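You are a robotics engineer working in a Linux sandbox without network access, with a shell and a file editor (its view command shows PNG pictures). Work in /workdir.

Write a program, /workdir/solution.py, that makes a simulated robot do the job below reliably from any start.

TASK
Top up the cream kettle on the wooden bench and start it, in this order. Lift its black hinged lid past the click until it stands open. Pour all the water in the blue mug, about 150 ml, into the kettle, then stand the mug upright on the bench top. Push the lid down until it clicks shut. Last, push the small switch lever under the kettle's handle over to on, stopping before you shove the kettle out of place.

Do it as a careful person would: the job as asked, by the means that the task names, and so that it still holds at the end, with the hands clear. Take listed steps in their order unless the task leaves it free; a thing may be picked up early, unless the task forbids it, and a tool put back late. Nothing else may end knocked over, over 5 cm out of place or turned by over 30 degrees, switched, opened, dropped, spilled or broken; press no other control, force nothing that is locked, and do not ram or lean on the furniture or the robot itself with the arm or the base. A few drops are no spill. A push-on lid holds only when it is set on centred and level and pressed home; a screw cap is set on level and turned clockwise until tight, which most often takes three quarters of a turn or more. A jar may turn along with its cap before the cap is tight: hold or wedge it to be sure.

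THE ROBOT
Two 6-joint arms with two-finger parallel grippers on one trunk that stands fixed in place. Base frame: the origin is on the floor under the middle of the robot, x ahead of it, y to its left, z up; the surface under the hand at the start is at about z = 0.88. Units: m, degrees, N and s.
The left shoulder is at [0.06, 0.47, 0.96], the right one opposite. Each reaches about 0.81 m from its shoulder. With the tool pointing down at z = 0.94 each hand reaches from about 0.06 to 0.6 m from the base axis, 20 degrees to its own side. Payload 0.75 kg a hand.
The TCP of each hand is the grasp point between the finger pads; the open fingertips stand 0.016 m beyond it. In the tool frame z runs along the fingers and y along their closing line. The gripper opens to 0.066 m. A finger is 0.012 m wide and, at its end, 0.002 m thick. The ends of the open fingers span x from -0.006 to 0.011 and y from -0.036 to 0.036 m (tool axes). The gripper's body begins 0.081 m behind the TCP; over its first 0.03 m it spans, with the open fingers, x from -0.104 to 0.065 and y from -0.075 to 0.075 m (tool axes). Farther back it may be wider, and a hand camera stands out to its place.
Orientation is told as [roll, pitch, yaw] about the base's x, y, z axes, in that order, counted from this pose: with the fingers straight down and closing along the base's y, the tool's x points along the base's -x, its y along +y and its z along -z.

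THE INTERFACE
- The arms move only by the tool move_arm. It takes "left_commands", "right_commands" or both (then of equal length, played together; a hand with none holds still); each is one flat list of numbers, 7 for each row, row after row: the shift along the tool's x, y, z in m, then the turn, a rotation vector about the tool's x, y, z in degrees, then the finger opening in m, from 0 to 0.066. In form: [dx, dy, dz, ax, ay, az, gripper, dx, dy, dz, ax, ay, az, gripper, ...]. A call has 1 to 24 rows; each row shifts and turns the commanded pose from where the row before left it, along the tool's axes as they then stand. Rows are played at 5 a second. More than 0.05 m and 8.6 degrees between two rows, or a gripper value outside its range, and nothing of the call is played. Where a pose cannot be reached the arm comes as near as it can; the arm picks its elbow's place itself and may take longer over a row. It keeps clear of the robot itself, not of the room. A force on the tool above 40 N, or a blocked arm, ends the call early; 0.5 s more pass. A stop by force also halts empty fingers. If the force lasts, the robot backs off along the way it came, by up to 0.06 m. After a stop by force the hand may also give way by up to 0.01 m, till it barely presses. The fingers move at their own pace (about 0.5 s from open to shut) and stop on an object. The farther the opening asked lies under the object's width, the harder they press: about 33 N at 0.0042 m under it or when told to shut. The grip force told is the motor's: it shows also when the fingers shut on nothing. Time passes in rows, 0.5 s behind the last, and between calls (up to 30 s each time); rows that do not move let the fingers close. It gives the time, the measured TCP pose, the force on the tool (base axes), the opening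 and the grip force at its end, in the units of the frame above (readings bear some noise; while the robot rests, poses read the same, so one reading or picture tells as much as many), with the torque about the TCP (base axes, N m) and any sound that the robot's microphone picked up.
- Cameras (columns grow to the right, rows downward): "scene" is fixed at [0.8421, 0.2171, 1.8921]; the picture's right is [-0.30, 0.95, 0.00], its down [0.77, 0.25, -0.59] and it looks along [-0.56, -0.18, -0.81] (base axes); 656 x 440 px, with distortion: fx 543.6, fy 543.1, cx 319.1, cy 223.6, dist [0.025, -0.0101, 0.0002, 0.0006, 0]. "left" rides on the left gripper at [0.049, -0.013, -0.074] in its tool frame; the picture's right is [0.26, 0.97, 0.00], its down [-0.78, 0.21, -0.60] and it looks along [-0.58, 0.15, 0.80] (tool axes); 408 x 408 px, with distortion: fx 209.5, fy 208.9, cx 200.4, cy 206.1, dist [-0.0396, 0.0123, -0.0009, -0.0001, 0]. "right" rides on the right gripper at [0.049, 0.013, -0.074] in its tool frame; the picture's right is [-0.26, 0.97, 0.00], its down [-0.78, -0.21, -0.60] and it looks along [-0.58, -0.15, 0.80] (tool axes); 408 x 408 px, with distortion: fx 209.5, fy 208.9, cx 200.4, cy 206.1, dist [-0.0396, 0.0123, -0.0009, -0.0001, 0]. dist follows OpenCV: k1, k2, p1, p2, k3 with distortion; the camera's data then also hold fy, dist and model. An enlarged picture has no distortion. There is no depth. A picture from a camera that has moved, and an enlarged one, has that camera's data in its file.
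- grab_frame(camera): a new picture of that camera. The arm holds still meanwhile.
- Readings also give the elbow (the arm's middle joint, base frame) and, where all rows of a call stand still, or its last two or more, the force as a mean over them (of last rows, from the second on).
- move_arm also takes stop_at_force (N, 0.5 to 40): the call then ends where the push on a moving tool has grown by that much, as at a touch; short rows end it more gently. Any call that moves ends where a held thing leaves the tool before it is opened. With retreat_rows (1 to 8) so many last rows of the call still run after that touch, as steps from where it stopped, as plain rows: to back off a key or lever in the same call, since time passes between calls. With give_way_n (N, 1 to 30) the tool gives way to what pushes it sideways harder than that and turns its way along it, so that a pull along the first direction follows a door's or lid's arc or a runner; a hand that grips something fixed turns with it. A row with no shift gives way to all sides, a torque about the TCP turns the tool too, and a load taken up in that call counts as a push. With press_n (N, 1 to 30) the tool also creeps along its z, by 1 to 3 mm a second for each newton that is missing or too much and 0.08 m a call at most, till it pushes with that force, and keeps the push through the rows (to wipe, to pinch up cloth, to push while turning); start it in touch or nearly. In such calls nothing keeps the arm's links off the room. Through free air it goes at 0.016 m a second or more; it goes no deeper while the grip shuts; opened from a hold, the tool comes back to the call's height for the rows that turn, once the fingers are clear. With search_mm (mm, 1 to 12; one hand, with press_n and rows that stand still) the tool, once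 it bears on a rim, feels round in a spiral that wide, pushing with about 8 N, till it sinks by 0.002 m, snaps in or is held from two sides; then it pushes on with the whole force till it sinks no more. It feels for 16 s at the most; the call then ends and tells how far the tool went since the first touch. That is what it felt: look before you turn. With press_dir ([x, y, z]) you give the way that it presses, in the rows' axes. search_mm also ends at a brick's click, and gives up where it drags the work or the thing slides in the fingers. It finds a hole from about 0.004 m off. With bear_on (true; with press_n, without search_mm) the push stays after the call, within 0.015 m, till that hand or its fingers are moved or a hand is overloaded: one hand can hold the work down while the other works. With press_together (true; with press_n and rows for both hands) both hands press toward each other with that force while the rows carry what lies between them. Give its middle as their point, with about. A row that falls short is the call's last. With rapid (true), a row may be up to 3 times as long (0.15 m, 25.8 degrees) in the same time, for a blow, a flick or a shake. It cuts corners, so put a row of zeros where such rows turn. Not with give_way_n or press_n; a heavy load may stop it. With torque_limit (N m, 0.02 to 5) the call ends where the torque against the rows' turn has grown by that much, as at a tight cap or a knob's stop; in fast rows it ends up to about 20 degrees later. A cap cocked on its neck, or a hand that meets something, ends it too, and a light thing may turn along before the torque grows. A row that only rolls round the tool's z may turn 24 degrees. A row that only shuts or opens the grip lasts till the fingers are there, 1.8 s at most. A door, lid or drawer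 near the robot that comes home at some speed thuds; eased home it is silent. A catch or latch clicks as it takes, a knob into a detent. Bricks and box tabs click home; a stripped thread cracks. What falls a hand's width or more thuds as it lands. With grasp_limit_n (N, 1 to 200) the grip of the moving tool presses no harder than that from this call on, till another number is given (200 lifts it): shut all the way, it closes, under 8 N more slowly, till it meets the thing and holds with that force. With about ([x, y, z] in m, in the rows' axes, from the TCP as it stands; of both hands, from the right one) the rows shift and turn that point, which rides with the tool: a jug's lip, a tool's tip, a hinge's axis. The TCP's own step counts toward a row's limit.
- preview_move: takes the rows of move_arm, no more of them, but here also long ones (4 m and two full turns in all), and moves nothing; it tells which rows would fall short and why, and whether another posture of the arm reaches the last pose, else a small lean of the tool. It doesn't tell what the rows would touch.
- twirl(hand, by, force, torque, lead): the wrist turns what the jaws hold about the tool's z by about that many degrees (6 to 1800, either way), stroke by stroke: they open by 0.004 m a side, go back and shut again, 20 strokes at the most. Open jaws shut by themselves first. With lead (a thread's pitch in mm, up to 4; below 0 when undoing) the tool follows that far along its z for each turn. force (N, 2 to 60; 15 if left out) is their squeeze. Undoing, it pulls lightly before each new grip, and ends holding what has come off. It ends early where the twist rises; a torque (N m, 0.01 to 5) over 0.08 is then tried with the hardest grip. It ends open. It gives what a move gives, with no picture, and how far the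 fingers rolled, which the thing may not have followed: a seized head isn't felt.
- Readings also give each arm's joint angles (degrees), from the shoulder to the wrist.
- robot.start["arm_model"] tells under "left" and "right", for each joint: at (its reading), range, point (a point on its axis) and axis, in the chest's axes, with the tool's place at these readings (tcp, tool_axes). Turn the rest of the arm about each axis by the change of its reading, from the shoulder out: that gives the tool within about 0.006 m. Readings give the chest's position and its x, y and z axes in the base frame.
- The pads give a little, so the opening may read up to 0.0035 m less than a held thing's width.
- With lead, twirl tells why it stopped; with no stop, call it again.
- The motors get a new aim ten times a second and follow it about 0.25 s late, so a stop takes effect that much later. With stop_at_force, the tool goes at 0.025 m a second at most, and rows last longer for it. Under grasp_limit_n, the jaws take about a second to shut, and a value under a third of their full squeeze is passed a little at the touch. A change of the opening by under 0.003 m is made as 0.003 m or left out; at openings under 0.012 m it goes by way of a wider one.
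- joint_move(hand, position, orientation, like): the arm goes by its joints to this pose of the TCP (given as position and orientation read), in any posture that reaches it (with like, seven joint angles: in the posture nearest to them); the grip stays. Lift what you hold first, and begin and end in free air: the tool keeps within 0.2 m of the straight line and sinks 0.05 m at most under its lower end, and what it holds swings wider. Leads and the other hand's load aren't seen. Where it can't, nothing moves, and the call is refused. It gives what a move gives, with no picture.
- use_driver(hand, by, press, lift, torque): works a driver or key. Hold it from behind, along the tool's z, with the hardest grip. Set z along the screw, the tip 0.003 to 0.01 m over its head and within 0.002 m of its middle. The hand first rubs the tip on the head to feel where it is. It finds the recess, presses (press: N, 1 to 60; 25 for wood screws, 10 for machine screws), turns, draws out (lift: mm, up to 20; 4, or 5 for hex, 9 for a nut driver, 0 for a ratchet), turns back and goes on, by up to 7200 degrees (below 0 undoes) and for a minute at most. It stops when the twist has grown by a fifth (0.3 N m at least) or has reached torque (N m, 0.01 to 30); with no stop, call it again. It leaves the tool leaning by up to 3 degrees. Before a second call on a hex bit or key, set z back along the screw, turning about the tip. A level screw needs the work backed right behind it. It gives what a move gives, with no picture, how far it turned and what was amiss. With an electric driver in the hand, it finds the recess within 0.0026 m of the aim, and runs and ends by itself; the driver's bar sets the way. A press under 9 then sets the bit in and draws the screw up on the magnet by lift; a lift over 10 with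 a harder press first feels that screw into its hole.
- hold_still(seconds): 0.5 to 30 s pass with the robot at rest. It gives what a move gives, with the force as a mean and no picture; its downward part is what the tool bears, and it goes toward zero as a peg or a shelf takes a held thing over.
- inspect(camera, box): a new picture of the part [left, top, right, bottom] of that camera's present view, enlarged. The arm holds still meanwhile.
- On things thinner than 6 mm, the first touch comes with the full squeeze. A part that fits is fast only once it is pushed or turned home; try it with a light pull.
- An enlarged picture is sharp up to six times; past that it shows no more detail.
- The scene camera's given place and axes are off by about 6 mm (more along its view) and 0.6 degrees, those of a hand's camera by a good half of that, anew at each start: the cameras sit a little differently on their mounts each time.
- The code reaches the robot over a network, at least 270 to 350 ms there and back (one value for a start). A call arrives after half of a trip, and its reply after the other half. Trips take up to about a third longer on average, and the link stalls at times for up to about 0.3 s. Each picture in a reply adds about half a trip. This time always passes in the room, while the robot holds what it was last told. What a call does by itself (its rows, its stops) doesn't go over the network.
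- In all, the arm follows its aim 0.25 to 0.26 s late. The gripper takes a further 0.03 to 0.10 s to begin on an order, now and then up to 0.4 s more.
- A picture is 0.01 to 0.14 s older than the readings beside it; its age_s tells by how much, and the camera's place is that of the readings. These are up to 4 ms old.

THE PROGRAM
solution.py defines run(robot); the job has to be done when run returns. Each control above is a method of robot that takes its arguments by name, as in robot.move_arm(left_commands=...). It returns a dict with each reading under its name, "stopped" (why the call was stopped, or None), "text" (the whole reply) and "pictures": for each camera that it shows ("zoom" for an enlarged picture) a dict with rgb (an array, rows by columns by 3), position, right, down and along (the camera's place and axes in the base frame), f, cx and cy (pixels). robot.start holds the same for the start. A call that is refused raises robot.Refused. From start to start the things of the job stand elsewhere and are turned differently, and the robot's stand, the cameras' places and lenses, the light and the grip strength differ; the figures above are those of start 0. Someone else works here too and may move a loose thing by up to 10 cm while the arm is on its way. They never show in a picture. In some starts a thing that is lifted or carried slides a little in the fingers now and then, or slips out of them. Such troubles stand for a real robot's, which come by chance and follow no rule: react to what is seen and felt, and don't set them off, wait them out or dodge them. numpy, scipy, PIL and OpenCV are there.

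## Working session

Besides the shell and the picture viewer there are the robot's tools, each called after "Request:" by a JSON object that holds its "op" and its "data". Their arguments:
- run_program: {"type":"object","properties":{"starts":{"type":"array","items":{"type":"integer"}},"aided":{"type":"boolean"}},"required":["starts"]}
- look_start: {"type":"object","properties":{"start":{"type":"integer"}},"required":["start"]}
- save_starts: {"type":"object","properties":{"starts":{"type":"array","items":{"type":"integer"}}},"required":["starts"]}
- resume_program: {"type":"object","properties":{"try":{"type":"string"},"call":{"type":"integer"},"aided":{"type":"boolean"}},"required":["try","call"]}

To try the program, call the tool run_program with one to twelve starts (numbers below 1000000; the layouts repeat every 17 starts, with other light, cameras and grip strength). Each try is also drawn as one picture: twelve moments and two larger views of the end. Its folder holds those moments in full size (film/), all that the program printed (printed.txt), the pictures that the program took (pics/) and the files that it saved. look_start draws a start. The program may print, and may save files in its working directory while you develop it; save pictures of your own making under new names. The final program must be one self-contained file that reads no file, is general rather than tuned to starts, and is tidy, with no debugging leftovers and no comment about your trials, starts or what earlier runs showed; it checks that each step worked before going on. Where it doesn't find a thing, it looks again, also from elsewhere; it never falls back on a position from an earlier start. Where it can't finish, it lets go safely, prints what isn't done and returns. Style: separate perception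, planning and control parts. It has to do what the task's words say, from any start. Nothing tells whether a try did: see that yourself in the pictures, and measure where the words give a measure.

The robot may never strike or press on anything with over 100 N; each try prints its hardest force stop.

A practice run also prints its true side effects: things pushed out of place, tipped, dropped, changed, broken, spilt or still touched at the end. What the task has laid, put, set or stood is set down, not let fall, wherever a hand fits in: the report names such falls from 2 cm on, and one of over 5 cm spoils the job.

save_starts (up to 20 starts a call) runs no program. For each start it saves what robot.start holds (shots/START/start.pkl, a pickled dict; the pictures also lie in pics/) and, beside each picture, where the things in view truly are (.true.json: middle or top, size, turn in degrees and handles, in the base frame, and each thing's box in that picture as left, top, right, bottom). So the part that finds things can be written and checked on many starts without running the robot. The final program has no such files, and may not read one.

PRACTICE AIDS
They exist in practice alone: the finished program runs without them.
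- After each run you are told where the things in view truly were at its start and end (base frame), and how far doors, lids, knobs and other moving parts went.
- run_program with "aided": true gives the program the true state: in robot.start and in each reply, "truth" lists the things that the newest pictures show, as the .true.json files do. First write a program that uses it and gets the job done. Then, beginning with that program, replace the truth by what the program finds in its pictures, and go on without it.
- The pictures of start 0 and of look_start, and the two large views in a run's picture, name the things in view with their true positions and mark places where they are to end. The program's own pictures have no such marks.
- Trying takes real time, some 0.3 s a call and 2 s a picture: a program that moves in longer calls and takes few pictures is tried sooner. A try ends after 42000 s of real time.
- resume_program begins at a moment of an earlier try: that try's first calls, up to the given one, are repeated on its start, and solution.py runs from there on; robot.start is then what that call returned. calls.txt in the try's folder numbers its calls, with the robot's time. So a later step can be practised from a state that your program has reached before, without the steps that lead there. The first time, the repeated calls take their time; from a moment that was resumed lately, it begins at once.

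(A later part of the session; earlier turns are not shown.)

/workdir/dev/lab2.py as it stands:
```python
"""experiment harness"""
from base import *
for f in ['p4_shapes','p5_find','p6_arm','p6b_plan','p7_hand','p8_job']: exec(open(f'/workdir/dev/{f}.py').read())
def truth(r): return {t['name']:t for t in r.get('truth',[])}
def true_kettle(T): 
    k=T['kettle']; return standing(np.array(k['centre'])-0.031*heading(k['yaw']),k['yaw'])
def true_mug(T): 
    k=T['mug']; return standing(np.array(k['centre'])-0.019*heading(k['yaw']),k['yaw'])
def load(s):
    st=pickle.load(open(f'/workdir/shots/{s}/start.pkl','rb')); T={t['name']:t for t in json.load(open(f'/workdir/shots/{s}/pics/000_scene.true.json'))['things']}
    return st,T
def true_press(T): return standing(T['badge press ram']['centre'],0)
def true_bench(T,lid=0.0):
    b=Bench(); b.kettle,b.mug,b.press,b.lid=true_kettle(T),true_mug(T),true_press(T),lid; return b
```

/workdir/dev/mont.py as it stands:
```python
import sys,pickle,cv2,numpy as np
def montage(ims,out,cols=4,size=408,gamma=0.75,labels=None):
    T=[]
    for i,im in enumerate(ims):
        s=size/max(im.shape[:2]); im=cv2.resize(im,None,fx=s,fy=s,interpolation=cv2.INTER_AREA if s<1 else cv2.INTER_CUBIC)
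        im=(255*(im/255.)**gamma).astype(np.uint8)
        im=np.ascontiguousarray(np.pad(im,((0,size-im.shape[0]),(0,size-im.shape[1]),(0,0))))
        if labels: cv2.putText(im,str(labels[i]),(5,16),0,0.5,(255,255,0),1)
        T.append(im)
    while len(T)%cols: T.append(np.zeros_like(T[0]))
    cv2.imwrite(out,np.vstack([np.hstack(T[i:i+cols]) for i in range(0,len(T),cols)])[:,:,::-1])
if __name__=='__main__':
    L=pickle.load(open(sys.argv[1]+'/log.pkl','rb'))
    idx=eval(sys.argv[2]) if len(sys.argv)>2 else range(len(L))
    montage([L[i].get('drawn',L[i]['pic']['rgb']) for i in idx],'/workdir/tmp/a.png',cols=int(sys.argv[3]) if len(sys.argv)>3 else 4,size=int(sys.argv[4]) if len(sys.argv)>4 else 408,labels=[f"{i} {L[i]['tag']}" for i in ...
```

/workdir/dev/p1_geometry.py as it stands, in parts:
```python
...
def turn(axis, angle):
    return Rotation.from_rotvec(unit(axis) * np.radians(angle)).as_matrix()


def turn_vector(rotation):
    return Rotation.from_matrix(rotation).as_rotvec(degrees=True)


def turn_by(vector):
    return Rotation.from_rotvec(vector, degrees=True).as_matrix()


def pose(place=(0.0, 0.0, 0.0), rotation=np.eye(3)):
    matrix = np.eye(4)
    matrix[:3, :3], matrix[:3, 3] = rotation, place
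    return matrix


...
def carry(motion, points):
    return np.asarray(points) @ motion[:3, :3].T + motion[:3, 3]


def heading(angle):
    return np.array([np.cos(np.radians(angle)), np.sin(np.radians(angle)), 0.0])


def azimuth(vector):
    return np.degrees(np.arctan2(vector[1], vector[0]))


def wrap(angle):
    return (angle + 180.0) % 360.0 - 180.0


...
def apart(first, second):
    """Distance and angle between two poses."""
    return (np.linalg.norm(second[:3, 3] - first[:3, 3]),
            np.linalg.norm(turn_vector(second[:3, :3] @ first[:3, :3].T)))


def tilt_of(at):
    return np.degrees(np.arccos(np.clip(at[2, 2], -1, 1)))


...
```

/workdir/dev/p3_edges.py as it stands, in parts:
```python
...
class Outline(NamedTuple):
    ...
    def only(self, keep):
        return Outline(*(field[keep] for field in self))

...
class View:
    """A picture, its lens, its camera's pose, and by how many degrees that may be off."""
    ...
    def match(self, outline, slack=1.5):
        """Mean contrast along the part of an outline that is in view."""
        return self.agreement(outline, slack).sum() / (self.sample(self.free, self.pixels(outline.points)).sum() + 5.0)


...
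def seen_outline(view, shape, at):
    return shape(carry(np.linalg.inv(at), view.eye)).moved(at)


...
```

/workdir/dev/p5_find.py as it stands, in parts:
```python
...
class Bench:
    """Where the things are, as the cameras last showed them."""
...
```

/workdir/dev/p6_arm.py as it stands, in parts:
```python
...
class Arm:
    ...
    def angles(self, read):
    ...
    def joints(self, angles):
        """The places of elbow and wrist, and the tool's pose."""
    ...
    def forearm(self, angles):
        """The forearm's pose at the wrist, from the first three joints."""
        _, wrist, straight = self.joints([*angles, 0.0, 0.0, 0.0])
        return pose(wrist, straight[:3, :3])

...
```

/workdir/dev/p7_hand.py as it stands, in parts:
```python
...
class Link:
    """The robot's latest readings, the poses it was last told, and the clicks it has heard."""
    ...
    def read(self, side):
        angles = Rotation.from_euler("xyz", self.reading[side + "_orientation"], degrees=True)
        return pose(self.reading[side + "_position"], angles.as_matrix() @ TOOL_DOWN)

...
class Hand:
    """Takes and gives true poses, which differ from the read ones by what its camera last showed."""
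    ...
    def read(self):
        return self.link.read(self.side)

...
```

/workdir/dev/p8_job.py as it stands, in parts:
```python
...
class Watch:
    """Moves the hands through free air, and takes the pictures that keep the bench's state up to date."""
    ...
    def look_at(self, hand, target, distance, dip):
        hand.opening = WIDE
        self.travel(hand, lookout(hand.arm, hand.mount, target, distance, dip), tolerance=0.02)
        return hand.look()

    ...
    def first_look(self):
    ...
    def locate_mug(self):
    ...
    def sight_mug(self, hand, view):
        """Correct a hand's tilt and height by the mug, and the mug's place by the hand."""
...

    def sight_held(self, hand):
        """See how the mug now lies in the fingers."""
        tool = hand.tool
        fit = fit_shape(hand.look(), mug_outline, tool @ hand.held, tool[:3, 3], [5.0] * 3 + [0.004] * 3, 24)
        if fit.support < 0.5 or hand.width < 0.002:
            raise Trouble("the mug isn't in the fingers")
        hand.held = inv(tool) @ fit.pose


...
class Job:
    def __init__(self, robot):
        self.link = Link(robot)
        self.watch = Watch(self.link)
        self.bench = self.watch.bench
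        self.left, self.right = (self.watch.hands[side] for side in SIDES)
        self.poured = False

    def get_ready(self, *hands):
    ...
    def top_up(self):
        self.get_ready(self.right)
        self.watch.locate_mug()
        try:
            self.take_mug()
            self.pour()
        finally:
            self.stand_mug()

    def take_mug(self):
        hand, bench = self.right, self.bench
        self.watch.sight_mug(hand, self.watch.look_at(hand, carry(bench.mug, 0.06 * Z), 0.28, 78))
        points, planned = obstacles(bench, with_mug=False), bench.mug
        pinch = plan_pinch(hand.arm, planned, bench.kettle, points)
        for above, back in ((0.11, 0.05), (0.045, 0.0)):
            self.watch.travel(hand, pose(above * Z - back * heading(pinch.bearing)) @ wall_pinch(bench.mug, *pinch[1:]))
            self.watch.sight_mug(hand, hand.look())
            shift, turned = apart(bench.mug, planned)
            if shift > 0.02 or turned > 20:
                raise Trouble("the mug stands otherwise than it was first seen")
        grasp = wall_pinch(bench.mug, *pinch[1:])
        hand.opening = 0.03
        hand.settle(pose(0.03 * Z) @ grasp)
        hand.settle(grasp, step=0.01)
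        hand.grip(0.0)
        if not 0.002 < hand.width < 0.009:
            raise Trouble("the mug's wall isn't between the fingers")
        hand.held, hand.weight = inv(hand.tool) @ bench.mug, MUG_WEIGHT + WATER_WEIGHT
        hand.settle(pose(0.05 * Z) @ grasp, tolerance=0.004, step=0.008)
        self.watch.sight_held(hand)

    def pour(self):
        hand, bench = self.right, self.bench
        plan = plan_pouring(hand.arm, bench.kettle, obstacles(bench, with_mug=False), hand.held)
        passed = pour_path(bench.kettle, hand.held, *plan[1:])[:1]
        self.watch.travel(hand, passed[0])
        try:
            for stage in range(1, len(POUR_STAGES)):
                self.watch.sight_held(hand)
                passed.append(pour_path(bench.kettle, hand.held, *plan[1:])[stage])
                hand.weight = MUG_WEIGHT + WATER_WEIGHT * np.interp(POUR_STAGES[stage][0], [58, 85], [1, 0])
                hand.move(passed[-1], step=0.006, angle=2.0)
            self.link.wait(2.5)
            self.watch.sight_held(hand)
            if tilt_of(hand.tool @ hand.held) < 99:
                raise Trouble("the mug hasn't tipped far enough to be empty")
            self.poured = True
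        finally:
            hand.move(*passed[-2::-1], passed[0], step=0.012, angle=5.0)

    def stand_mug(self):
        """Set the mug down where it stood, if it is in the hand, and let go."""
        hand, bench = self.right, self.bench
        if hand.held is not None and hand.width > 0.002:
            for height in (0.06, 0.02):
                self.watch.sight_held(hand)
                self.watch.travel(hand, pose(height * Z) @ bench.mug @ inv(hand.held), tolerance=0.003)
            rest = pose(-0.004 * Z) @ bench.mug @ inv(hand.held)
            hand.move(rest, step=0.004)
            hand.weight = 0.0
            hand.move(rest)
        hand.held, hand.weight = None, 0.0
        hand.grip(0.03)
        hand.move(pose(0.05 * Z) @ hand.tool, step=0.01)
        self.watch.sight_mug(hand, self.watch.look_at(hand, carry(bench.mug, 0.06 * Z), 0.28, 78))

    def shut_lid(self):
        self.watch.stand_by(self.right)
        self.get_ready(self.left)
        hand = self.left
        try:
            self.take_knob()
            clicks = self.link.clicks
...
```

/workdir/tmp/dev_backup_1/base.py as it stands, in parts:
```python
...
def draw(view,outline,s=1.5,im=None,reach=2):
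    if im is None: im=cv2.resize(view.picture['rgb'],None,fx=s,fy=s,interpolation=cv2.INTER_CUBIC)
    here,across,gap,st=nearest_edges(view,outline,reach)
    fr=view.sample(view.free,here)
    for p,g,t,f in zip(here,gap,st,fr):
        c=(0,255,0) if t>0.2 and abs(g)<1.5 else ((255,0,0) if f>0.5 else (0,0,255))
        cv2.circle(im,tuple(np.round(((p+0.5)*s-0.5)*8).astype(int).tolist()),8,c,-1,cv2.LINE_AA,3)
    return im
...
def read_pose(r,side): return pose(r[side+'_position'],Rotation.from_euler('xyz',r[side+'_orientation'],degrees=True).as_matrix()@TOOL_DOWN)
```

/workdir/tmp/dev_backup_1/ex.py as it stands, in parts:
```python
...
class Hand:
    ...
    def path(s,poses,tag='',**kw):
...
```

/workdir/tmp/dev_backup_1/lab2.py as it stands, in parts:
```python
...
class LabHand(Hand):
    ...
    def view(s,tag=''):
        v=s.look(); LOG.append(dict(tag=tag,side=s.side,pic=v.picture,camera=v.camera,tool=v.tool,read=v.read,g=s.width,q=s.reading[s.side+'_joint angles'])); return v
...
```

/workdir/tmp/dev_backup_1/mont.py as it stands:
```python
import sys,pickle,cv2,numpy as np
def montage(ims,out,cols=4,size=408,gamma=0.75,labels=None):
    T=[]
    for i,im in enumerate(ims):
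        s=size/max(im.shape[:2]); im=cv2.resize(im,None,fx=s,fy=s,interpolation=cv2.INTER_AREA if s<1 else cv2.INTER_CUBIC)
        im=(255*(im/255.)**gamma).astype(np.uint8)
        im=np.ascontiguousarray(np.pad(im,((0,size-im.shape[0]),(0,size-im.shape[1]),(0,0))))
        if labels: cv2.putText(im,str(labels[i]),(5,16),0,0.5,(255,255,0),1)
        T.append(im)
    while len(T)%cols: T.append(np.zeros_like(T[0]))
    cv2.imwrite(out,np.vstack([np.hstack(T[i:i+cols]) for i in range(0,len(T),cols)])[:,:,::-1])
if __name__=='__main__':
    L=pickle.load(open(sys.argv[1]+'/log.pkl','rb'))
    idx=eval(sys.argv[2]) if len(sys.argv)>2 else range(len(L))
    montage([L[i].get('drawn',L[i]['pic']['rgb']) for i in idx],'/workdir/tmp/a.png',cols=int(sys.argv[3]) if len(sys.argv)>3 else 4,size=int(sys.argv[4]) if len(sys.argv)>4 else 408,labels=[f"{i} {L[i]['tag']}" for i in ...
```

```bash
cd /workdir/dev; python3 - <<'E'
s=open('p8_job.py').read()
s=s.replace('''        try:
            self.take_mug()
            self.pour()
        finally:
            self.stand_mug()
''','''        try:
            self.take_mug()
            self.pour()
        except Trouble:
            self.release_mug()
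            raise
''')
s=s.replace('''            self.poured = True
''','').replace('''        self.poured = False
''','')
s=s.replace('''    def stand_mug(self):
        """Set the mug down''','''    def release_mug(self):
        """Set the mug down''')
s=s.replace('''        hand.move(pose(0.05 * Z) @ hand.tool, step=0.01)
        self.watch.sight_mug(hand, self.watch.look_at(hand, carry(bench.mug, 0.06 * Z), 0.28, 78))
''','''        hand.move(pose(0.05 * Z) @ hand.tool, step=0.01)

    def stand_mug(self):
        if self.right.held is not None:
            self.release_mug()
        else:
            self.watch.locate_mug()
        self.watch.look_over_mug(self.right)
''')
s=s.replace('''        self.watch.sight_mug(hand, self.watch.look_at(hand, carry(bench.mug, 0.06 * Z), 0.28, 78))
''','''        self.watch.look_over_mug(hand)
''')
s=s.replace('''    def sight_held(self, hand):''','''    def look_over_mug(self, hand):
        self.sight_mug(hand, self.look_at(hand, carry(self.bench.mug, 0.06 * Z), 0.28, 78))

    def sight_held(self, hand):''')
s+='''

def attempt(step, tries=4):
    """Whether a step has worked within so many tries."""
    for _ in range(tries):
        try:
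            step()
            return True
        except Trouble as trouble:
            print(f"{step.__name__}: {trouble}")
    return False


def run(robot):
    job = Job(robot)
    job.watch.first_look()
    steps = [("open the lid", job.open_lid), ("pour the water", job.top_up), ("stand the mug", job.stand_mug),
             ("shut the lid", job.shut_lid), ("switch the kettle on", job.switch_on)]
    while steps and attempt(steps[0][1]):
        steps.pop(0)
    print("Not done: " + ", ".join(name for name, _ in steps) if steps else "Done.")
'''
open('p8_job.py','w').write(s)
E
cat > lab3.py <<'E'
"""instrumented run of the real job"""
import sys; sys.path.insert(0,'/workdir/dev')
from base import *
SRC=globals().get('SRC')
exec(open('/workdir/dev/lab2.py').read())
LOG=[]; MOVES=[]; OUT=open('trace.txt','w'); ST={'truth':{},'job':None}
def note(*a): print(*a,file=OUT,flush=True)
def mm(v): return np.round(np.asarray(v)*1000,1)
def caller(d=2):
    f=sys._getframe(d); n=[]
    while f and len(n)<2:
        c=f.f_code.co_name
        if c in Job.__dict__ and c not in('__init__',): n.append(c)
        f=f.f_back
    return n[0] if n else '-'
_call=Link.call
def call(s,name,**a):
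    r=_call(s,name,**a)
    if 'truth' in r and r['truth']: ST['truth']=truth(r)
    if name in('move_arm','hold_still'):
        e=[l for l in r['text'].split('\n') if not l.startswith(('left_','right_','chest','clock','right joints','left joints','stop','the hardest','hardest'))]
        side='left' if 'left_commands' in a else 'right'
        MOVES.append(dict(side=side,where=caller(),cmd=s.commands[side],reading={k:v for k,v in r.items() if k not in('pictures','truth')}))
        if e or r['stopped']:
            note('   !',caller(),side,r['clock'],(r['stopped'] or '')[:100],*e)
            if r['stopped'] or any('click' not in l for l in e): print('   !',caller(),side,r['clock'],(r['stopped'] or '')[:100],*[l[:100] for l in e])
    return r
Link.call=call
_look=Hand.look
def look(s):
    v=_look(s); b=ST['job'].bench
    LOG.append(dict(tag=caller(),side=s.side,pic=v.picture,camera=v.camera,tool=s.tool,read=s.read,g=s.width,mount=s.mount,q=s.link.reading[s.side+'_joint angles'],truth=ST['truth'],kettle=b.kettle,mug=b.mug,lid=b.lid,held=s.held,clock=s.link.reading['clock'])); v.log=LOG[-1]; ST['view']=v
    return v
Hand.look=look
_scene=Watch.scene
def scene(s):
    v=_scene(s); LOG.append(dict(tag=caller(),side='scene',pic=v.picture,camera=v.camera,truth=ST['truth'],lid=s.bench.lid)); v.log=LOG[-1]; return v
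Watch.scene=scene
_fit=fit_shape
def fit_shape(view,shape,expected,*a):
    f=_fit(view,shape,expected,*a)
    if hasattr(view,'log'):
        L=view.log; L.update(drawn=draw(view,seen_outline(view,shape,f.pose)),fit=f.pose,at=expected,support=f.support,count=f.count)
        sh=apart(expected@inv(f.pose)@L['tool'],L['tool']); x=''
        if L['held'] is not None and 'mug' in L['truth']:
            m=L['truth']['mug']; K=ST.get('K'); 
            c=carry(f.pose,[0.019,0,0.0475]); x=f"tilt {tilt_of(f.pose):.0f} true {m['tilt']} centre err {mm(c-L['kettle'][:3,3]-(m['centre']-K[:3,3]))} g {L['g']}"
        note(len(LOG)-1,L['clock'],L['tag'],L['side'][0],f'sup {f.support:.2f} {f.count} shift {sh[0]*1000:.1f} {sh[1]:.1f}',x)
    return f
_fk=find_kettle
def find_kettle(view,lid):
    k=_fk(view,lid); T=ST['truth']
    if 'kettle' in T: ST['K']=true_kettle(T)
    note(len(LOG)-1,'find kettle',None if k is None else (mm(k[:2,3]),round(azimuth(k[:,0]),1)),'true',(mm(ST['K'][:2,3]),T['kettle']['yaw'],T.get('kettle lid',{}).get('now')) if 'kettle' in T else None); return k
_nm=Bench.note_mug
def note_mug(s,view,seen):
    _nm(s,view,seen); T=ST['truth']
    note('    mug',mm(s.mug[:2,3]),round(azimuth(s.mug[:,0])),f'{s.handle.max():.2f}',f"err {mm((s.mug-s.kettle)[:2,3]-(true_mug(T)-ST['K'])[:2,3])} {wrap(azimuth(s.mug[:,0])-T['mug']['yaw']):.0f}" if 'mug' in T and 'K' in ST and s.kettle is not None else '')
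Bench.note_mug=note_mug
_move=Hand.move
def move(s,*tools,**k):
    _move(s,*tools,**k)
    if 'push' in k: note('    push',caller(),s.side[0],np.round(np.linalg.norm(k['push']),1),'off',mm((s.tool-tools[-1])[:3,3]),'F',np.round(s.link.reading[s.side+'_ft_force']).astype(int),'g',s.width)
Hand.move=move
_lso=lid_stands_open
def lid_stands_open(view,kettle):
    o=seen_outline(view,partial(lid_outline,LID_OPEN),kettle); note('    lid match',round(view.match(o.only(o.points[:,2]>BENCH_Z+KNOB[2]+0.02),slack=3.0),2)); return _lso(view,kettle)
_init=Job.__init__
def init(s,robot): _init(s,robot); ST['job']=s; ST['truth']=truth(robot.start)
Job.__init__=init
_run=run
def run(robot):
    try: _run(robot)
    finally: pickle.dump(LOG,open('log.pkl','wb')); pickle.dump(MOVES,open('moves.pkl','wb'))
E
cat > ../solution.py <<'E'
import sys; sys.path.insert(0,'/workdir/dev')
from lab3 import run
E
```

```text
(no output)
```

Request:
{"op": "run_program", "data": {"starts": [0,11], "aided": true}}

```text
start 0: the program ran to its end; ended at 213 s after 124 calls; force stops 0; side effects: none; picture: runs/015_start0/film.png
truly, at the start (base frame, m): kettle lid middle [0.449, -0.105, 1.095], turned to -0.0 degrees (shut 0.0, open 82.0); mug middle [0.369, -0.327, 0.927], turned -95.0 degrees; kettle middle [0.45, -0.077, 0.994], turned 90.0 degrees; merchandise bench top [0.615, -0.4, 0.88], turned -90.0 degrees; kettle switch middle [0.547, -0.053, 0.918], turned to -0.0 degrees (shut 0.0, open 14.0); heat press heat knob middle [0.4, 0.427, 0.932], turned to 0.0 degrees (shut 0.0, open 270.0); badge press ram middle [0.565, -0.35, 1.027], slid to -0.0 (shut 0.0, open 0.078); heat press lid middle [0.579, 0.65, 1.217], turned to 55.0 degrees (shut -1.0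, open 55.0); badge press lever middle [0.621, -0.35, 1.255], turned to -0.0 degrees (shut 0.0, open 60.0); badge blank middle [0.35, -0.688, 0.882], turned -90.0 degrees; badge blank middle [0.44, -0.688, 0.882], turned -90.0 degrees
truly, at the end (base frame, m): kettle lid middle [0.448, -0.103, 1.095], turned to -0.0 degrees (shut 0.0, open 82.0); mug middle [0.369, -0.326, 0.927], turned -100.0 degrees; kettle middle [0.449, -0.075, 0.994], turned 89.0 degrees; merchandise bench top [0.615, -0.4, 0.88], turned -90.0 degrees; kettle switch middle [0.546, -0.052, 0.918], turned to 0.0 degrees (shut 0.0, open 14.0); kettle base middle [0.45, -0.108, 0.891], turned 90.0 degrees; transfer sheet middle [0.8, 0.12, 0.88], its own corners [[0.68, 0.24, 0.881], [0.68, 0.0, 0.88], [0.92, 0.0, 0.881], [0.92, 0.24, 0.88]], 100% lying open; badge press ram middle [0.565, -0.35, 1.027], slid to -0.0 (shut 0.0, open 0.078); badge press lever middle [0.621, -0.35, 1.255], turned to -0.0 degrees (shut 0.0, open 60.0); heat press power switch middle [0.406, 0.377, 0.934], turned to -12.0 degrees (shut -12.0, open 12.0)
truly, parts that move: kettle lid turns from 0 (shut) to 82 (open) degrees: -0 at the start, -0 to 81.9 on the way, -0 at the end; kettle switch turns from 0 (shut) to 14 (open) degrees: -0 at the start, -0 to -0 on the way, 0 at the end; heat press heat knob turns from 0 (shut) to 270 (open) degrees: 0 at the start, 0 to 0 on the way, 0 at the end; badge press ram slides from 0 (shut) to 78 (open) mm: -0 at the start, -0 to -0 on the way, -0 at the end; heat press lid turns from -1 (shut) to 55 (open) degrees: 55 at the start, 55 to 55 on the way, 55 at the end; badge press lever turns from 0 (shut) to 60 (open) degrees: -0 at the start, -0 to -0 on the way, -0 at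 the end; heat press power switch turns from -12 (shut) to 12 (open) degrees: -12 at the start, -12 to -12 on the way, -12 at the end
switch_on: the left camera doesn't show the kettle where it was
switch_on: the left camera doesn't show the kettle where it was
switch_on: the left camera doesn't show the kettle where it was
switch_on: the left camera doesn't show the kettle where it was
Not done: switch the kettle on

start 11: the program ran to its end; ended at 230 s after 122 calls; force stops 0; side effects: none; picture: runs/015_start11/film.png
truly, at the start (base frame, m): kettle lid middle [0.504, -0.047, 1.095], turned to -0.0 degrees (shut 0.0, open 82.0); mug middle [0.362, -0.275, 0.927], turned -89.0 degrees; kettle middle [0.505, -0.019, 0.994], turned 90.0 degrees; merchandise bench top [0.565, -0.5, 0.88], turned -90.0 degrees; kettle switch middle [0.602, 0.005, 0.918], turned to -0.0 degrees (shut 0.0, open 14.0); heat press lid middle [0.529, 0.55, 1.217], turned to 55.0 degrees (shut -1.0, open 55.0); badge press ram middle [0.515, -0.45, 1.027], slid to -0.0 (shut 0.0, open 0.078); heat press heat knob middle [0.35, 0.327, 0.932], turned to 0.0 degrees (shut 0.0, open 270.0); badge press lever middle [0.571, -0.45, 1.255], turned to -0.0 degrees (shut 0.0, open 60.0); heat press power switch middle [0.356, 0.277, 0.934], turned to -12.0 degrees (shut -12.0, open 12.0); badge blank middle [0.405, -0.63, 0.882], turned -90.0 degrees; badge blank middle [0.495, -0.63, 0.882], turned -90.0 degrees; badge blank middle [0.585, -0.63, 0.882], turned -90.0 degrees
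truly, at the end (base frame, m): kettle lid middle [0.501, -0.047, 1.095], turned to -0.0 degrees (shut 0.0, open 82.0); mug middle [0.358, -0.277, 0.927], turned -94.0 degrees; kettle middle [0.504, -0.019, 0.994], turned 84.0 degrees; merchandise bench top [0.565, -0.5, 0.88], turned -90.0 degrees; kettle switch middle [0.603, -0.005, 0.918], turned to 0.0 degrees (shut 0.0, open 14.0); heat press power switch middle [0.356, 0.277, 0.934], turned to -12.0 degrees (shut -12.0, open 12.0); heat press heat knob middle [0.35, 0.327, 0.932], turned to 0.0 degrees (shut 0.0, open 270.0); badge press lever middle [0.571, -0.45, 1.255], turned to -0.0 degrees (shut 0.0, open 60.0); badge press ram middle [0.515, -0.45, 1.027], slid to -0.0 (shut 0.0, open 0.078); kettle base middle [0.505, -0.05, 0.891], turned 90.0 degrees
truly, parts that move: kettle lid turns from 0 (shut) to 82 (open) degrees: -0 at the start, -0 to 82 on the way, -0 at the end; kettle switch turns from 0 (shut) to 14 (open) degrees: -0 at the start, -0 to -0 on the way, 0 at the end; heat press lid turns from -1 (shut) to 55 (open) degrees: 55 at the start, 55 to 55 on the way, 55 at the end; badge press ram slides from 0 (shut) to 78 (open) mm: -0 at the start, -0 to -0 on the way, -0 at the end; heat press heat knob turns from 0 (shut) to 270 (open) degrees: 0 at the start, 0 to 0 on the way, 0 at the end; badge press lever turns from 0 (shut) to 60 (open) degrees: -0 at the start, -0 to -0 on the way, -0 at the end; heat press power switch turns from -12 (shut) to 12 (open) degrees: -12 at the start, -12 to -12 on the way, -12 at the end
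switch_on: the left camera doesn't show the kettle where it was
   ! switch_on left 191.7  left hand out of reach, approached as far as the arm can: row 13 (row 13: the arm is stretched; shor
   ! switch_on left 194.0  left hand out of reach, approached as far as the arm can: row 7 (row 7: the arm is stretched; short 
   ! switch_on left 198.5  left hand out of reach, approached as far as the arm can: row 7 (row 7: the arm is stretched; short 
switch_on: the left hand doesn't get to its place
switch_on: the left hand doesn't get to its place
switch_on: the left hand doesn't get to its place
Not done: switch the kettle on
```

```bash
cd /workdir; cut -c1-170 runs/015_start0/trace.txt; echo; cut -c1-170 runs/015_start11/trace.txt | tail -42; python3 - <<'E'
import pickle
for r in ('015_start0','015_start11'):
    L=pickle.load(open(f'/workdir/runs/{r}/log.pkl','rb')); print(len(L))
E
```

```text
-1 find kettle (array([ 446.6, -116.8]), np.float64(90.5)) true (array([ 450., -108.]), 90.0, -0.0)
    mug [ 365.4 -320.8] -97 0.38 err [-1.9 -3.9] -2
0 find kettle (array([ 446.6, -116.8]), np.float64(90.5)) true (array([ 450., -108.]), 90.0, -0.0)
1 6.3 get_ready r sup 0.90 307 shift 12.1 5.2 
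2 11.4 get_ready l sup 0.79 297 shift 6.7 2.7 
3 14.2 hold_kettle r sup 0.77 117 shift 10.6 2.8 
4 16.8 hold_kettle r sup 0.86 96 shift 2.7 0.5 
    push press_rim r 8.0 off [1.1 0.5 2.9] F [ 8  9 26] g 0.0
5 23.7 take_knob l sup 0.80 56 shift 4.5 1.1 
6 26.6 take_knob l sup 0.57 74 shift 3.1 0.1 
    push unlatch_lid l 1.0 off [-0.8  0.2 -2.4] F [-13  17 -12] g 0.0227
    push unlatch_lid l 2.5 off [-0.7  0.1 -2.5] F [ 2 -6 -2] g 0.0227
    push unlatch_lid l 4.0 off [-0.8 -0.1 -2.5] F [ 2 -6 -4] g 0.0227
    push unlatch_lid l 5.5 off [-0.8 -0.2 -2.3] F [  6 -12  -2] g 0.0227
    push unlatch_lid l 7.0 off [ 0.7  3.3 12.8] F [ -3   2 -11] g 0.0227
7 48.0 open_lid l sup 0.73 307 shift 11.3 1.7 
    lid match 0.45
8 find kettle (array([ 447.1, -117.1]), np.float64(89.4)) true (array([ 450.5, -108. ]), 89.0, 81.8)
9 52.7 get_ready r sup 0.83 292 shift 14.5 2.6 
    mug [ 365.1 -321. ] -97 0.78 err [-2.2 -3.9] -2
11 56.3 take_mug r sup 0.91 162 shift 7.5 1.9 
    mug [ 358.2 -322.6] -94 1.41 err [-9.  -5.5] 1
12 60.7 take_mug r sup 0.89 62 shift 15.3 3.2 
    mug [ 343.1 -325. ] -94 1.41 err [-24.2  -7.8] 1
13 62.8 take_mug r sup 0.97 101 shift 10.2 1.7 
    mug [ 351.5 -319.8] -94 1.41 err [-15.8  -2.7] 1
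14 71.9 take_mug r sup 0.83 56 shift 2.7 3.4 tilt 2 true 3 centre err [-13.9  -3.3  -2.5] g 0.0067
15 81.3 pour r sup 0.90 64 shift 0.3 0.8 tilt 24 true 23 centre err [-5.9  1.5  5.9] g 0.0064
16 85.0 pour r sup 0.91 65 shift 0.1 0.2 tilt 42 true 40 centre err [-4.8  4.1  9.9] g 0.0064
17 87.5 pour r sup 0.81 58 shift 0.1 0.3 tilt 51 true 49 centre err [-4.3  6.2 11.5] g 0.0064
18 90.3 pour r sup 0.76 55 shift 0.1 0.1 tilt 61 true 59 centre err [-5.   9.4 11.9] g 0.0064
19 93.0 pour r sup 0.73 53 shift 0.1 0.3 tilt 73 true 70 centre err [-6.2 13.9 13.3] g 0.0064
20 95.9 pour r sup 0.82 60 shift 0.4 0.9 tilt 86 true 83 centre err [-7.9 19.4 15.5] g 0.0064
21 102.9 pour r sup 0.80 58 shift 0.6 0.8 tilt 108 true 105 centre err [-13.2  24.   17.2] g 0.0064
22 109.0 release_mug r sup 0.92 67 shift 0.8 1.7 tilt 24 true 23 centre err [-5.5  2.3  5.7] g 0.0061
23 117.2 release_mug r sup 0.89 66 shift 0.2 0.7 tilt 1 true 1 centre err [-11.2  -5.3  -0.6] g 0.0061
24 129.1 stand_mug r sup 0.92 163 shift 10.5 4.9 
    mug [ 360.1 -321.5] -95 2.07 err [-8.8 -5.2] 5
26 find kettle (array([ 447.1, -117. ]), np.float64(89.4)) true (array([ 450.5, -108. ]), 89.0, 81.8)
27 135.2 get_ready l sup 0.78 296 shift 3.4 1.0 
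28 139.8 take_knob l sup 0.62 55 shift 5.9 2.0 
29 142.6 take_knob l sup 0.67 68 shift 4.0 1.8 
    push shut_lid l 0.0 off [-0.6  0.3  6.3] F [ 3 -2 10] g 0.0205
    push shut_lid l 2.0 off [-0.4 -0.   5.9] F [ 1 -2 14] g 0.0205
    push shut_lid l 4.0 off [-0.4 -0.3  4.4] F [-1 -2 13] g 0.0205
   ! shut_lid left 153.9  heard: click
    push shut_lid l 6.0 off [-0.6 -0.6  2.8] F [  9 -17  24] g 0.0205
30 find kettle (array([ 446.1, -116.4]), np.float64(90.1)) true (array([ 448.5, -106. ]), 89.0, -0.0)
31 162.1 get_ready l sup 0.78 293 shift 8.0 2.6 
32 168.7 switch_on l sup 0.03 1 shift 8.2 2.1 
33 find kettle (array([ 445.7, -116.6]), np.float64(90.1)) true (array([ 448.5, -106. ]), 89.0, -0.0)
34 176.6 get_ready l sup 0.73 276 shift 2.4 0.6 
35 183.3 switch_on l sup 0.93 3 shift 0.3 0.1 
36 find kettle (array([ 445.8, -116.5]), np.float64(90.2)) true (array([ 448.5, -106. ]), 89.0, -0.0)
37 191.1 get_ready l sup 0.73 275 shift 1.3 0.5 
38 196.8 switch_on l sup 1.00 4 shift 1.0 0.2 
39 find kettle (array([ 445.6, -116.4]), np.float64(90.1)) true (array([ 448.5, -106. ]), 89.0, -0.0)
40 204.7 get_ready l sup 0.78 295 shift 3.7 0.7 
41 211.2 switch_on l sup 0.05 2 shift 8.2 2.1 

    push unlatch_lid l 5.5 off [ 1.9  4.  14.7] F [ -5   4 -14] g 0.0225
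7 53.7 open_lid l sup 0.80 318 shift 27.1 1.9 
    lid match 0.57
8 find kettle (array([515.6, -45.3]), np.float64(86.4)) true (array([506.8, -50.9]), 86.0, 81.9)
9 58.5 get_ready r sup 0.69 241 shift 5.5 1.8 
    mug [ 373.9 -253.6] 65 0.00 err [ 3.5 -3.2] 154
11 62.3 take_mug r sup 0.91 163 shift 9.7 2.3 
    mug [ 364. -252.] -87 0.87 err [-6.4 -1.6] 2
12 66.9 take_mug r sup 0.97 57 shift 13.3 1.4 
    mug [ 374.2 -260.1] -87 0.87 err [ 3.8 -9.6] 2
13 69.1 take_mug r sup 0.87 52 shift 2.2 0.9 
    mug [ 376.1 -259.1] -87 0.87 err [ 5.7 -8.7] 2
14 76.6 take_mug r sup 0.61 23 shift 4.2 2.5 tilt 3 true 4 centre err [  6.9 -12.9  -0.9] g 0.005
15 86.2 pour r sup 0.80 30 shift 0.9 1.3 tilt 23 true 25 centre err [-6.9 -9.6 -1.8] g 0.0047
16 90.0 pour r sup 0.85 30 shift 0.7 2.3 tilt 39 true 41 centre err [-7.4 -8.  -5.4] g 0.0047
17 92.8 pour r sup 0.84 28 shift 0.6 1.6 tilt 50 true 53 centre err [-7.9 -8.9 -6.3] g 0.0047
18 95.6 pour r sup 0.85 28 shift 0.2 0.6 tilt 61 true 64 centre err [-6.4 -9.7 -9.1] g 0.0047
19 98.6 pour r sup 0.84 27 shift 0.2 0.3 tilt 73 true 77 centre err [ -5.9 -12.5 -10.7] g 0.0047
20 101.6 pour r sup 0.82 26 shift 0.4 0.5 tilt 87 true 90 centre err [ -3.7 -13.5 -11.8] g 0.0045
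21 108.6 pour r sup 0.73 23 shift 0.4 0.4 tilt 109 true 113 centre err [ -0.9 -14.2 -14.3] g 0.0045
22 114.9 release_mug r sup 0.92 31 shift 0.6 1.0 tilt 19 true 22 centre err [-6.4 -8.8 -1.2] g 0.0045
23 124.1 release_mug r sup 0.66 33 shift 3.2 5.9 tilt 5 true 7 centre err [ 8.6 -6.6 -1.4] g 0.0043
24 136.5 stand_mug r sup 0.92 165 shift 15.0 2.3 
    mug [ 361.3 -254.2] -90 1.54 err [-6.7 -1.8] 4
26 find kettle (array([515.5, -45.3]), np.float64(86.4)) true (array([506.8, -50.9]), 86.0, 82.0)
27 142.7 get_ready l sup 0.77 289 shift 13.3 3.7 
28 147.6 take_knob l sup 0.57 39 shift 21.9 4.1 
29 150.5 take_knob l sup 0.60 59 shift 1.4 0.2 
    push shut_lid l 0.0 off [1.2 2.4 7.6] F [ 4 -1 11] g 0.0208
    push shut_lid l 2.0 off [1.2 2.2 7.2] F [ 2  3 13] g 0.0208
   ! shut_lid left 162.7  heard: click
    push shut_lid l 4.0 off [1.2 1.3 4.6] F [-3  9 10] g 0.0208
30 find kettle (array([509.9, -43.9]), np.float64(84.7)) true (array([500.8, -49.8]), 84.0, -0.0)
31 171.6 get_ready l sup 0.70 249 shift 19.1 4.1 
32 177.4 switch_on l sup 0.00 0 shift 0.0 0.0 
33 find kettle (array([509.6, -44.7]), np.float64(46.8)) true (array([500.8, -49.8]), 84.0, -0.0)
34 186.5 get_ready l sup 0.47 169 shift 3.7 1.2 
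   ! switch_on left 191.7  left hand out of reach, approached as far as the arm can: row 13 (row 13: the arm is stretched; short by 0.01 m and 2.0 degrees)
   ! switch_on left 194.0  left hand out of reach, approached as far as the arm can: row 7 (row 7: the arm is stretched; short by 0.014 m and 3.0 degrees)
   ! switch_on left 198.5  left hand out of reach, approached as far as the arm can: row 7 (row 7: the arm is stretched; short by 0.01 m and 2.0 degrees)
35 find kettle (array([510.1, -43.7]), np.float64(84.9)) true (array([500.8, -49.8]), 84.0, -0.0)
36 find kettle (array([509.8, -43.8]), np.float64(84.7)) true (array([500.8, -49.8]), 84.0, -0.0)
42
37
```

```bash
cd /workdir/dev; cat > cal.py <<'E'
from lab2 import *
from scipy.optimize import least_squares
def gather(run,side):
    L=pickle.load(open(f'/workdir/runs/{run}/log.pkl','rb')); s=int(run.split('start')[1]); st,T0=load(s%17); A=Arm(st,side); D=[]; K=true_kettle(T0); M=true_mug(T0)
    for i,l in enumerate(L):
        T=l['truth']
        if 'kettle' in T: K=true_kettle(T)
        if l['side']!=side or 'fit' not in l or l['support']<0.5 or l['count']<20: continue
        loc=inv(l['tool'])@l['fit']; q=A.angles(l['read'])
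        if l['held'] is not None:
            if 'mug' not in T: continue
            D.append(dict(i=i,tag=l['tag'],kind='held',q=q,p=carry(loc,[0.019,0,0.0475]),P=np.array(T['mug']['centre']),ax=loc[:3,2],tilt=T['mug']['tilt']))
        elif l['tag'] in('take_mug','stand_mug'):
            if 'mug' in T: M=true_mug(T)
            D.append(dict(i=i,tag=l['tag'],kind='mug',q=q,p=carry(loc,[0,0,0.095]),P=carry(M,[0,0,0.095]),ax=loc[:3,2]))
        else:
            z=0.04 if l['tag']=='switch_on' and l['count']<150 else (0.12 if l['count']>150 else 0.21)
            D.append(dict(i=i,tag=l['tag'],kind='kettle',q=q,p=carry(loc,[0,0,z]),P=carry(K,[0,0,z]),R=loc[:3,:3],RK=K[:3,:3]))
    return A,D
def gravity(A,q,load=0):
    e,w,t=A.joints(q); hinge=heading(q[0]+90); fore=A.forearm(q[:3]); 
    hand=w+0.1*t[:3,2]; ms=[((A.shoulder+e)/2,6),((e+w)/2,7),(hand,8),(t[:3,3],load)]
    tq=lambda o,k: sum(np.cross(p-o,-m*Z) for p,m in ms[k:])
    bendax=fore[:3,:3]@turn(Z,q[3])@Y
    return np.array([0,tq(A.shoulder,0)@hinge,tq(e,1)@hinge,tq(w,2)@fore[:3,2],tq(w,2)@bendax,0])
def model(A,d,x):
    g=gravity(A,d['q'],3 if d['kind']=='held' else 0)
    return A.joints(d['q']+x[:6]+g*x[6:12])[2]@pose(x[15:18]*1e-3,turn_by(x[12:15]))
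def res1(A,d,x):
    t=model(A,d,x); r=(carry(t,d['p'])-d['P'])*1000
    if d['kind']=='kettle': a=turn_vector(t[:3,:3]@d['R']@d['RK'].T)
    elif d['kind']=='mug': a=np.degrees(np.cross(Z,t[:3,:3]@d['ax']))
    else: a=np.array([np.degrees(np.arccos((t[:3,:3]@d['ax'])[2]))-d['tilt'],0,0])
    return r,a
def fit(A,D,sig):
    def f(x): return np.concatenate([np.r_[r/2,a/0.8] for r,a in (res1(A,d,x) for d in D)]+[x/sig])
    return least_squares(f,np.zeros(18),loss='soft_l1').x
if __name__=='__main__':
  np.set_printoptions(precision=1)
  for run in sys.argv[1:]:
    for side in SIDES:
        A,D=gather(run,side)
        for name,sig in (('none',[1e-4]*18),('offs',[3]*6+[1e-4]*12),('offs+grav',[3]*6+[1]*6+[1e-4]*6),('all',[3]*6+[1]*6+[1]*3+[3]*3)):
            x=fit(A,D,np.array(sig)); R=[res1(A,d,x) for d in D]
            print(run,side,name,len(D),'rms mm %.1f deg %.2f'%(np.sqrt(np.mean([r@r for r,a in R])),np.sqrt(np.mean([a@a for r,a in R]))),x[:6],np.round(x[7:11],2).tolist(),x[12:])
            if name=='offs+grav' and side=='right':
                for d,(r,a) in zip(D,R): print('     ',d['i'],d['tag'],d['q'].round(),r,a)
E
python3 cal.py 015_start0 015_start11
```

```text
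015_start0 left none 11 rms mm 8.2 deg 3.00 [-0.  0.  0. -0.  0. -0.] [0.0, 0.0, -0.0, 0.0] [ 0.  0. -0.  0. -0. -0.]
015_start0 left offs 11 rms mm 1.9 deg 0.83 [ 0.7 -0.4  0.1 -1.5  0.7 -1.6] [-0.0, -0.0, -0.0, -0.0] [-0. -0. -0.  0.  0.  0.]
015_start0 left offs+grav 11 rms mm 1.9 deg 0.73 [ 0.7 -0.8  1.5 -1.5  0.5 -1.5] [0.05, -0.27, -0.63, -0.06] [ 0. -0. -0.  0.  0.  0.]
015_start0 left all 11 rms mm 1.8 deg 0.69 [ 0.6 -0.8  1.2 -1.6  0.5 -1.4] [0.04, -0.18, -0.5, -0.05] [-0.1 -0.1 -0.1 -0.2  1.7  0.3]
015_start0 right none 18 rms mm 16.8 deg 3.74 [-0. -0. -0.  0. -0.  0.] [0.0, -0.0, 0.0, -0.0] [-0. -0.  0. -0.  0.  0.]
015_start0 right offs 18 rms mm 3.1 deg 1.12 [-1.8 -0.7  0.4  4.9 -1.2 -2.4] [0.0, 0.0, -0.0, -0.0] [-0. -0. -0.  0. -0.  0.]
015_start0 right offs+grav 18 rms mm 2.9 deg 1.14 [-1.8 -0.9  0.4  5.  -1.2 -2.4] [0.03, 0.01, -0.28, -0.28] [-0. -0. -0.  0. -0.  0.]
      1 get_ready [ 53. -17.  84.  -7.  79.  10.] [ 0.6 -1.1 -3.1] [-0.  -0.4 -1. ]
      3 hold_kettle [ 43. -12. 103. -20.  28.  18.] [-0.2  1.8 -1.2] [-0.2  0.  -1. ]
      4 hold_kettle [ 42.  -1. 100. -15.  19.  14.] [ 0.7  0.3 -1.2] [-0.6 -0.1 -1.7]
      9 get_ready [ 59. -13.  82. -12.  79.  14.] [ 1.8  0.  -2.9] [-0.2  0.2 -0.7]
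      11 take_mug [ 38. -16.  99.  -7.  86.  15.] [-3.8  0.1  3.3] [ 0.1 -1.7  0. ]
      12 take_mug [ -2.  -9. 104.  39.  65. -77.] [-1.9 -3.3  6.1] [ 0.1 -3.   0. ]
      13 take_mug [  7.  -3. 113.  43.  52. -79.] [ 0.2 -0.7  2.6] [-0.  -0.6  0. ]
      14 take_mug [  8.  -1. 110.  41.  52. -76.] [-0.1 -0.2 -0.1] [-0.1  0.   0. ]
      15 pour [ 32.  26.  55. -11.  55. -20.] [-0.1  0.3  2. ] [-0.1  0.   0. ]
      16 pour [ 44.  23.  55. -34.  57. -12.] [-0.4  0.7  0.5] [0.3 0.  0. ]
      17 pour [ 46.  21.  63. -44.  50. -11.] [0.  0.3 0.5] [0.6 0.  0. ]
      18 pour [ 48.  18.  71. -56.  42.  -8.] [-0.4  0.5 -0.7] [0.1 0.  0. ]
      19 pour [ 50.  16.  81. -77.  35.   4.] [-0.6  0.6 -1.5] [0.4 0.  0. ]
      20 pour [  52.   14.   89. -104.   36.   21.] [ 0.1  0.6 -1.9] [0.5 0.  0. ]
      21 pour [  55.   15.   96. -131.   50.   31.] [ 0.1 -0.6 -1.3] [0.2 0.  0. ]
      22 release_mug [ 32.  26.  55. -12.  55. -20.] [0.5 0.9 1.7] [-0.1  0.   0. ]
      23 release_mug [  8.   0. 105.  35.  59. -71.] [1.5 0.2 1.8] [0.4 0.  0. ]
      24 stand_mug [ 39. -16. 101.  -5.  88.  15.] [-3.7 -0.3  1.7] [-0.  -1.9  0. ]
015_start0 right all 18 rms mm 2.6 deg 0.99 [-1.7 -1.3  0.1  4.6 -1.  -2.3] [0.05, 0.15, -0.07, -0.24] [-0.7 -0.  -0.2 -1.  -1.3  2.1]
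015_start11 left none 8 rms mm 15.1 deg 2.38 [-0. -0. -0. -0. -0.  0.] [-0.0, -0.0, -0.0, -0.0] [ 0. -0.  0. -0. -0. -0.]
015_start11 left offs 8 rms mm 1.6 deg 0.81 [ 1.  -0.5  0.3 -2.5 -0.   3.2] [0.0, 0.0, -0.0, 0.0] [ 0.  0.  0. -0. -0. -0.]
015_start11 left offs+grav 8 rms mm 1.6 deg 0.79 [ 1.  -0.6 -0.4 -2.5 -0.1  3.3] [0.0, 0.21, -0.3, -0.12] [ 0.  0.  0. -0. -0. -0.]
015_start11 left all 8 rms mm 1.5 deg 0.68 [ 1.  -0.8 -0.2 -2.3 -0.1  3. ] [0.05, 0.2, -0.44, -0.1] [ 0.3  0.1  0.2 -1.9 -0.4 -0.3]
015_start11 right none 18 rms mm 11.5 deg 1.83 [ 0.  0.  0. -0.  0.  0.] [0.0, 0.0, -0.0, 0.0] [ 0.  0.  0. -0. -0.  0.]
015_start11 right offs 18 rms mm 6.4 deg 0.98 [ 0.7  2.  -2.2 -2.   1.7  1.6] [-0.0, -0.0, -0.0, -0.0] [-0. -0.  0. -0.  0.  0.]
015_start11 right offs+grav 18 rms mm 4.8 deg 0.85 [ 0.5  1.3  1.8 -1.6  1.1  1.6] [0.11, -0.78, -1.17, -0.84] [-0. -0.  0. -0.  0.  0.]
      1 get_ready [50.  2. 66. -5. 78.  7.] [ 0.9  0.7 -6.5] [-0.4 -0.  -1.1]
      3 hold_kettle [42.  1. 91. -6. 25.  8.] [ 1.1  3.8 -0.6] [ 0.2  0.1 -1. ]
      4 hold_kettle [ 42.  12.  86. -12.  19.  14.] [ 0.6  3.6 -4.2] [ 0.   0.1 -0.8]
      9 get_ready [51. -2. 70. -5. 76.  9.] [ 1.3  1.6 -1.2] [ 0.   0.5 -0.7]
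      11 take_mug [ 40. -14.  94.   0.  87.   6.] [-3.  -1.5  3.8] [ 0.1 -1.5  0. ]
      12 take_mug [  1.  -4. 105.  56.  70. -91.] [-0.2 -4.3  1.9] [ 1.  -0.5  0. ]
      13 take_mug [   9.    4.  109.   62.   57. -100.] [-0.2 -4.2 -1.1] [ 0.1 -0.4  0. ]
      14 take_mug [ 10.   4. 108.  60.  56. -98.] [ 6.  -6.4  2.6] [0.6 0.  0. ]
      15 pour [ 36.  30.  52. -24.  42.   0.] [-0.2 -1.3  0.1] [0.5 0.  0. ]
      16 pour [ 46.  30.  50. -49.  47.   7.] [-1.6  0.7 -0.9] [1.1 0.  0. ]
      17 pour [ 48.  29.  56. -63.  41.  10.] [-2.8  0.6  0.1] [-0.  0.  0.]
      18 pour [ 49.  28.  64. -81.  35.  19.] [-2.2  0.5 -0.9] [0.3 0.  0. ]
      19 pour [  50.   27.   71. -105.   33.   32.] [-2.7 -1.6  0. ] [-0.3  0.   0. ]
      20 pour [  51.   27.   77. -127.   38.   42.] [-3.  -1.1  1.1] [0.7 0.  0. ]
      21 pour [  53.   28.   80. -147.   49.   41.] [-5.  -0.2 -1.5] [-0.2  0.   0. ]
      22 release_mug [ 37.  31.  52. -25.  42.   2.] [ 0.3 -0.5  0.5] [-0.6  0.   0. ]
      23 release_mug [ 10.   3. 107.  58.  57. -99.] [ 8.2 -0.1  2.5] [-0.5  0.   0. ]
      24 stand_mug [ 42. -15.  96.  -3.  85.   7.] [-3.1 -1.6  3.4] [ 0.1 -1.5  0. ]
015_start11 right all 18 rms mm 3.2 deg 0.89 [ 0.4  0.2  0.9 -1.8  1.   1.1] [0.11, -0.38, -0.47, -0.35] [-0.3  0.3  0.1 -3.   1.6  6.4]
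```

```bash
cd /workdir; python3 dev/mont.py runs/015_start11 "[1,3,4,5,6,7,9,11,12,13,14,16,19,21,23,28,29,31,32,33]" 5 380; cd dev; python3 - <<'E'
from lab2 import *
np.set_printoptions(precision=1)
for s in range(17):
    st,T=load(s); o=str(s)
    for side in SIDES:
        v=View(st['pictures'][side]); r=read_pose(st,side); f=fit_shape(v,fingers_outline,r,v.eye,[0.3]*3+[0.003]*3,15)
        m0=inv(r)@v.camera; m=inv(f.pose)@v.camera
        o+=f' | {f.support:.2f} {f.count} {(m-m0)[:3,3]*1000} {turn_vector(m[:3,:3]@m0[:3,:3].T)}'
    print(o)
E
```

```text
0 | 0.97 76 [-0.4 -4.7 -0.7] [ 0.1 -0.  -0.1] | 0.96 75 [ 3.1  0.8 -1.5] [-0. -0.  0.]
1 | 0.96 75 [ 1.2 -0.5  1.6] [ 0.1  0.  -0.1] | 0.94 73 [1.6 1.8 2.9] [-0.  0. -0.]
2 | 0.70 54 [ 1.2 -0.  -0.8] [ 0.  -0.  -0.1] | 0.99 77 [-0.5 -1.7  0.4] [-0.1  0.   0.2]
3 | 0.99 77 [ 2.7 -1.3 -0.3] [-0.  0.  0.] | 1.00 78 [ 0.5  1.3 -1.2] [-0.  -0.   0.1]
4 | 1.00 77 [ 1.   2.9 -1.8] [-0.1  0.  -0.1] | 0.99 77 [-1.2  1.4  1.4] [ 0.   0.  -0.1]
5 | 0.88 66 [-3.3  1.9  5.1] [ 0.   0.  -0.1] | 1.00 77 [-1.3 -3.2  1.4] [ 0.  -0.   0.1]
6 | 0.91 70 [-2.  -2.3  3.4] [0.1 0.  0. ] | 0.96 75 [ 3.4 -0.6 -0.3] [ 0.   0.1 -0. ]
7 | 1.00 76 [-2.   2.9  0.7] [ 0.1 -0.  -0.2] | 1.00 77 [-2.3 -1.7 -1.6] [-0.  -0.   0.1]
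8 | 0.99 77 [-0.8 -0.6 -4.4] [ 0. -0. -0.] | 1.00 78 [ 5.   0.4 -1.9] [-0.1  0.   0.1]
9 | 0.90 69 [-2.1 -1.2  1.1] [ 0.1 -0.  -0.1] | 0.99 76 [-1.  -0.2  2.9] [-0.  0.  0.]
10 | 0.99 76 [-2.7 -1.2  1.5] [ 0.1 -0.  -0.1] | 1.00 77 [ 2.3 -0.   2.6] [-0.1  0.   0.1]
11 | 0.97 75 [-0.8 -2.1  3.9] [0.1 0.  0. ] | 0.99 76 [-1.7 -1.5  2.4] [ 0.1  0.  -0.1]
12 | 0.95 74 [-0.4 -1.9 -1.8] [-0.  -0.   0.1] | 1.00 78 [ 5.1 -1.1 -3. ] [-0.   0.   0.2]
13 | 0.95 73 [2.1 1.4 1.4] [-0.   0.1 -0. ] | 1.00 78 [-0.6  1.6 -1.4] [ 0.  -0.  -0.1]
14 | 0.97 75 [-3.4 -0.8 -1. ] [ 0.1 -0.  -0.1] | 1.00 76 [ 0.9 -3.5  2.4] [-0.   0.   0.1]
15 | 0.96 73 [0.  0.8 3.3] [ 0.  0. -0.] | 0.97 76 [ 1.7 -1.1 -3.2] [ 0.1 -0.  -0. ]
16 | 0.97 75 [-0.4 -0.2 -1.5] [-0.  -0.   0.1] | 1.00 78 [-0.1  0.7 -2.1] [-0.  -0.   0.1]
```

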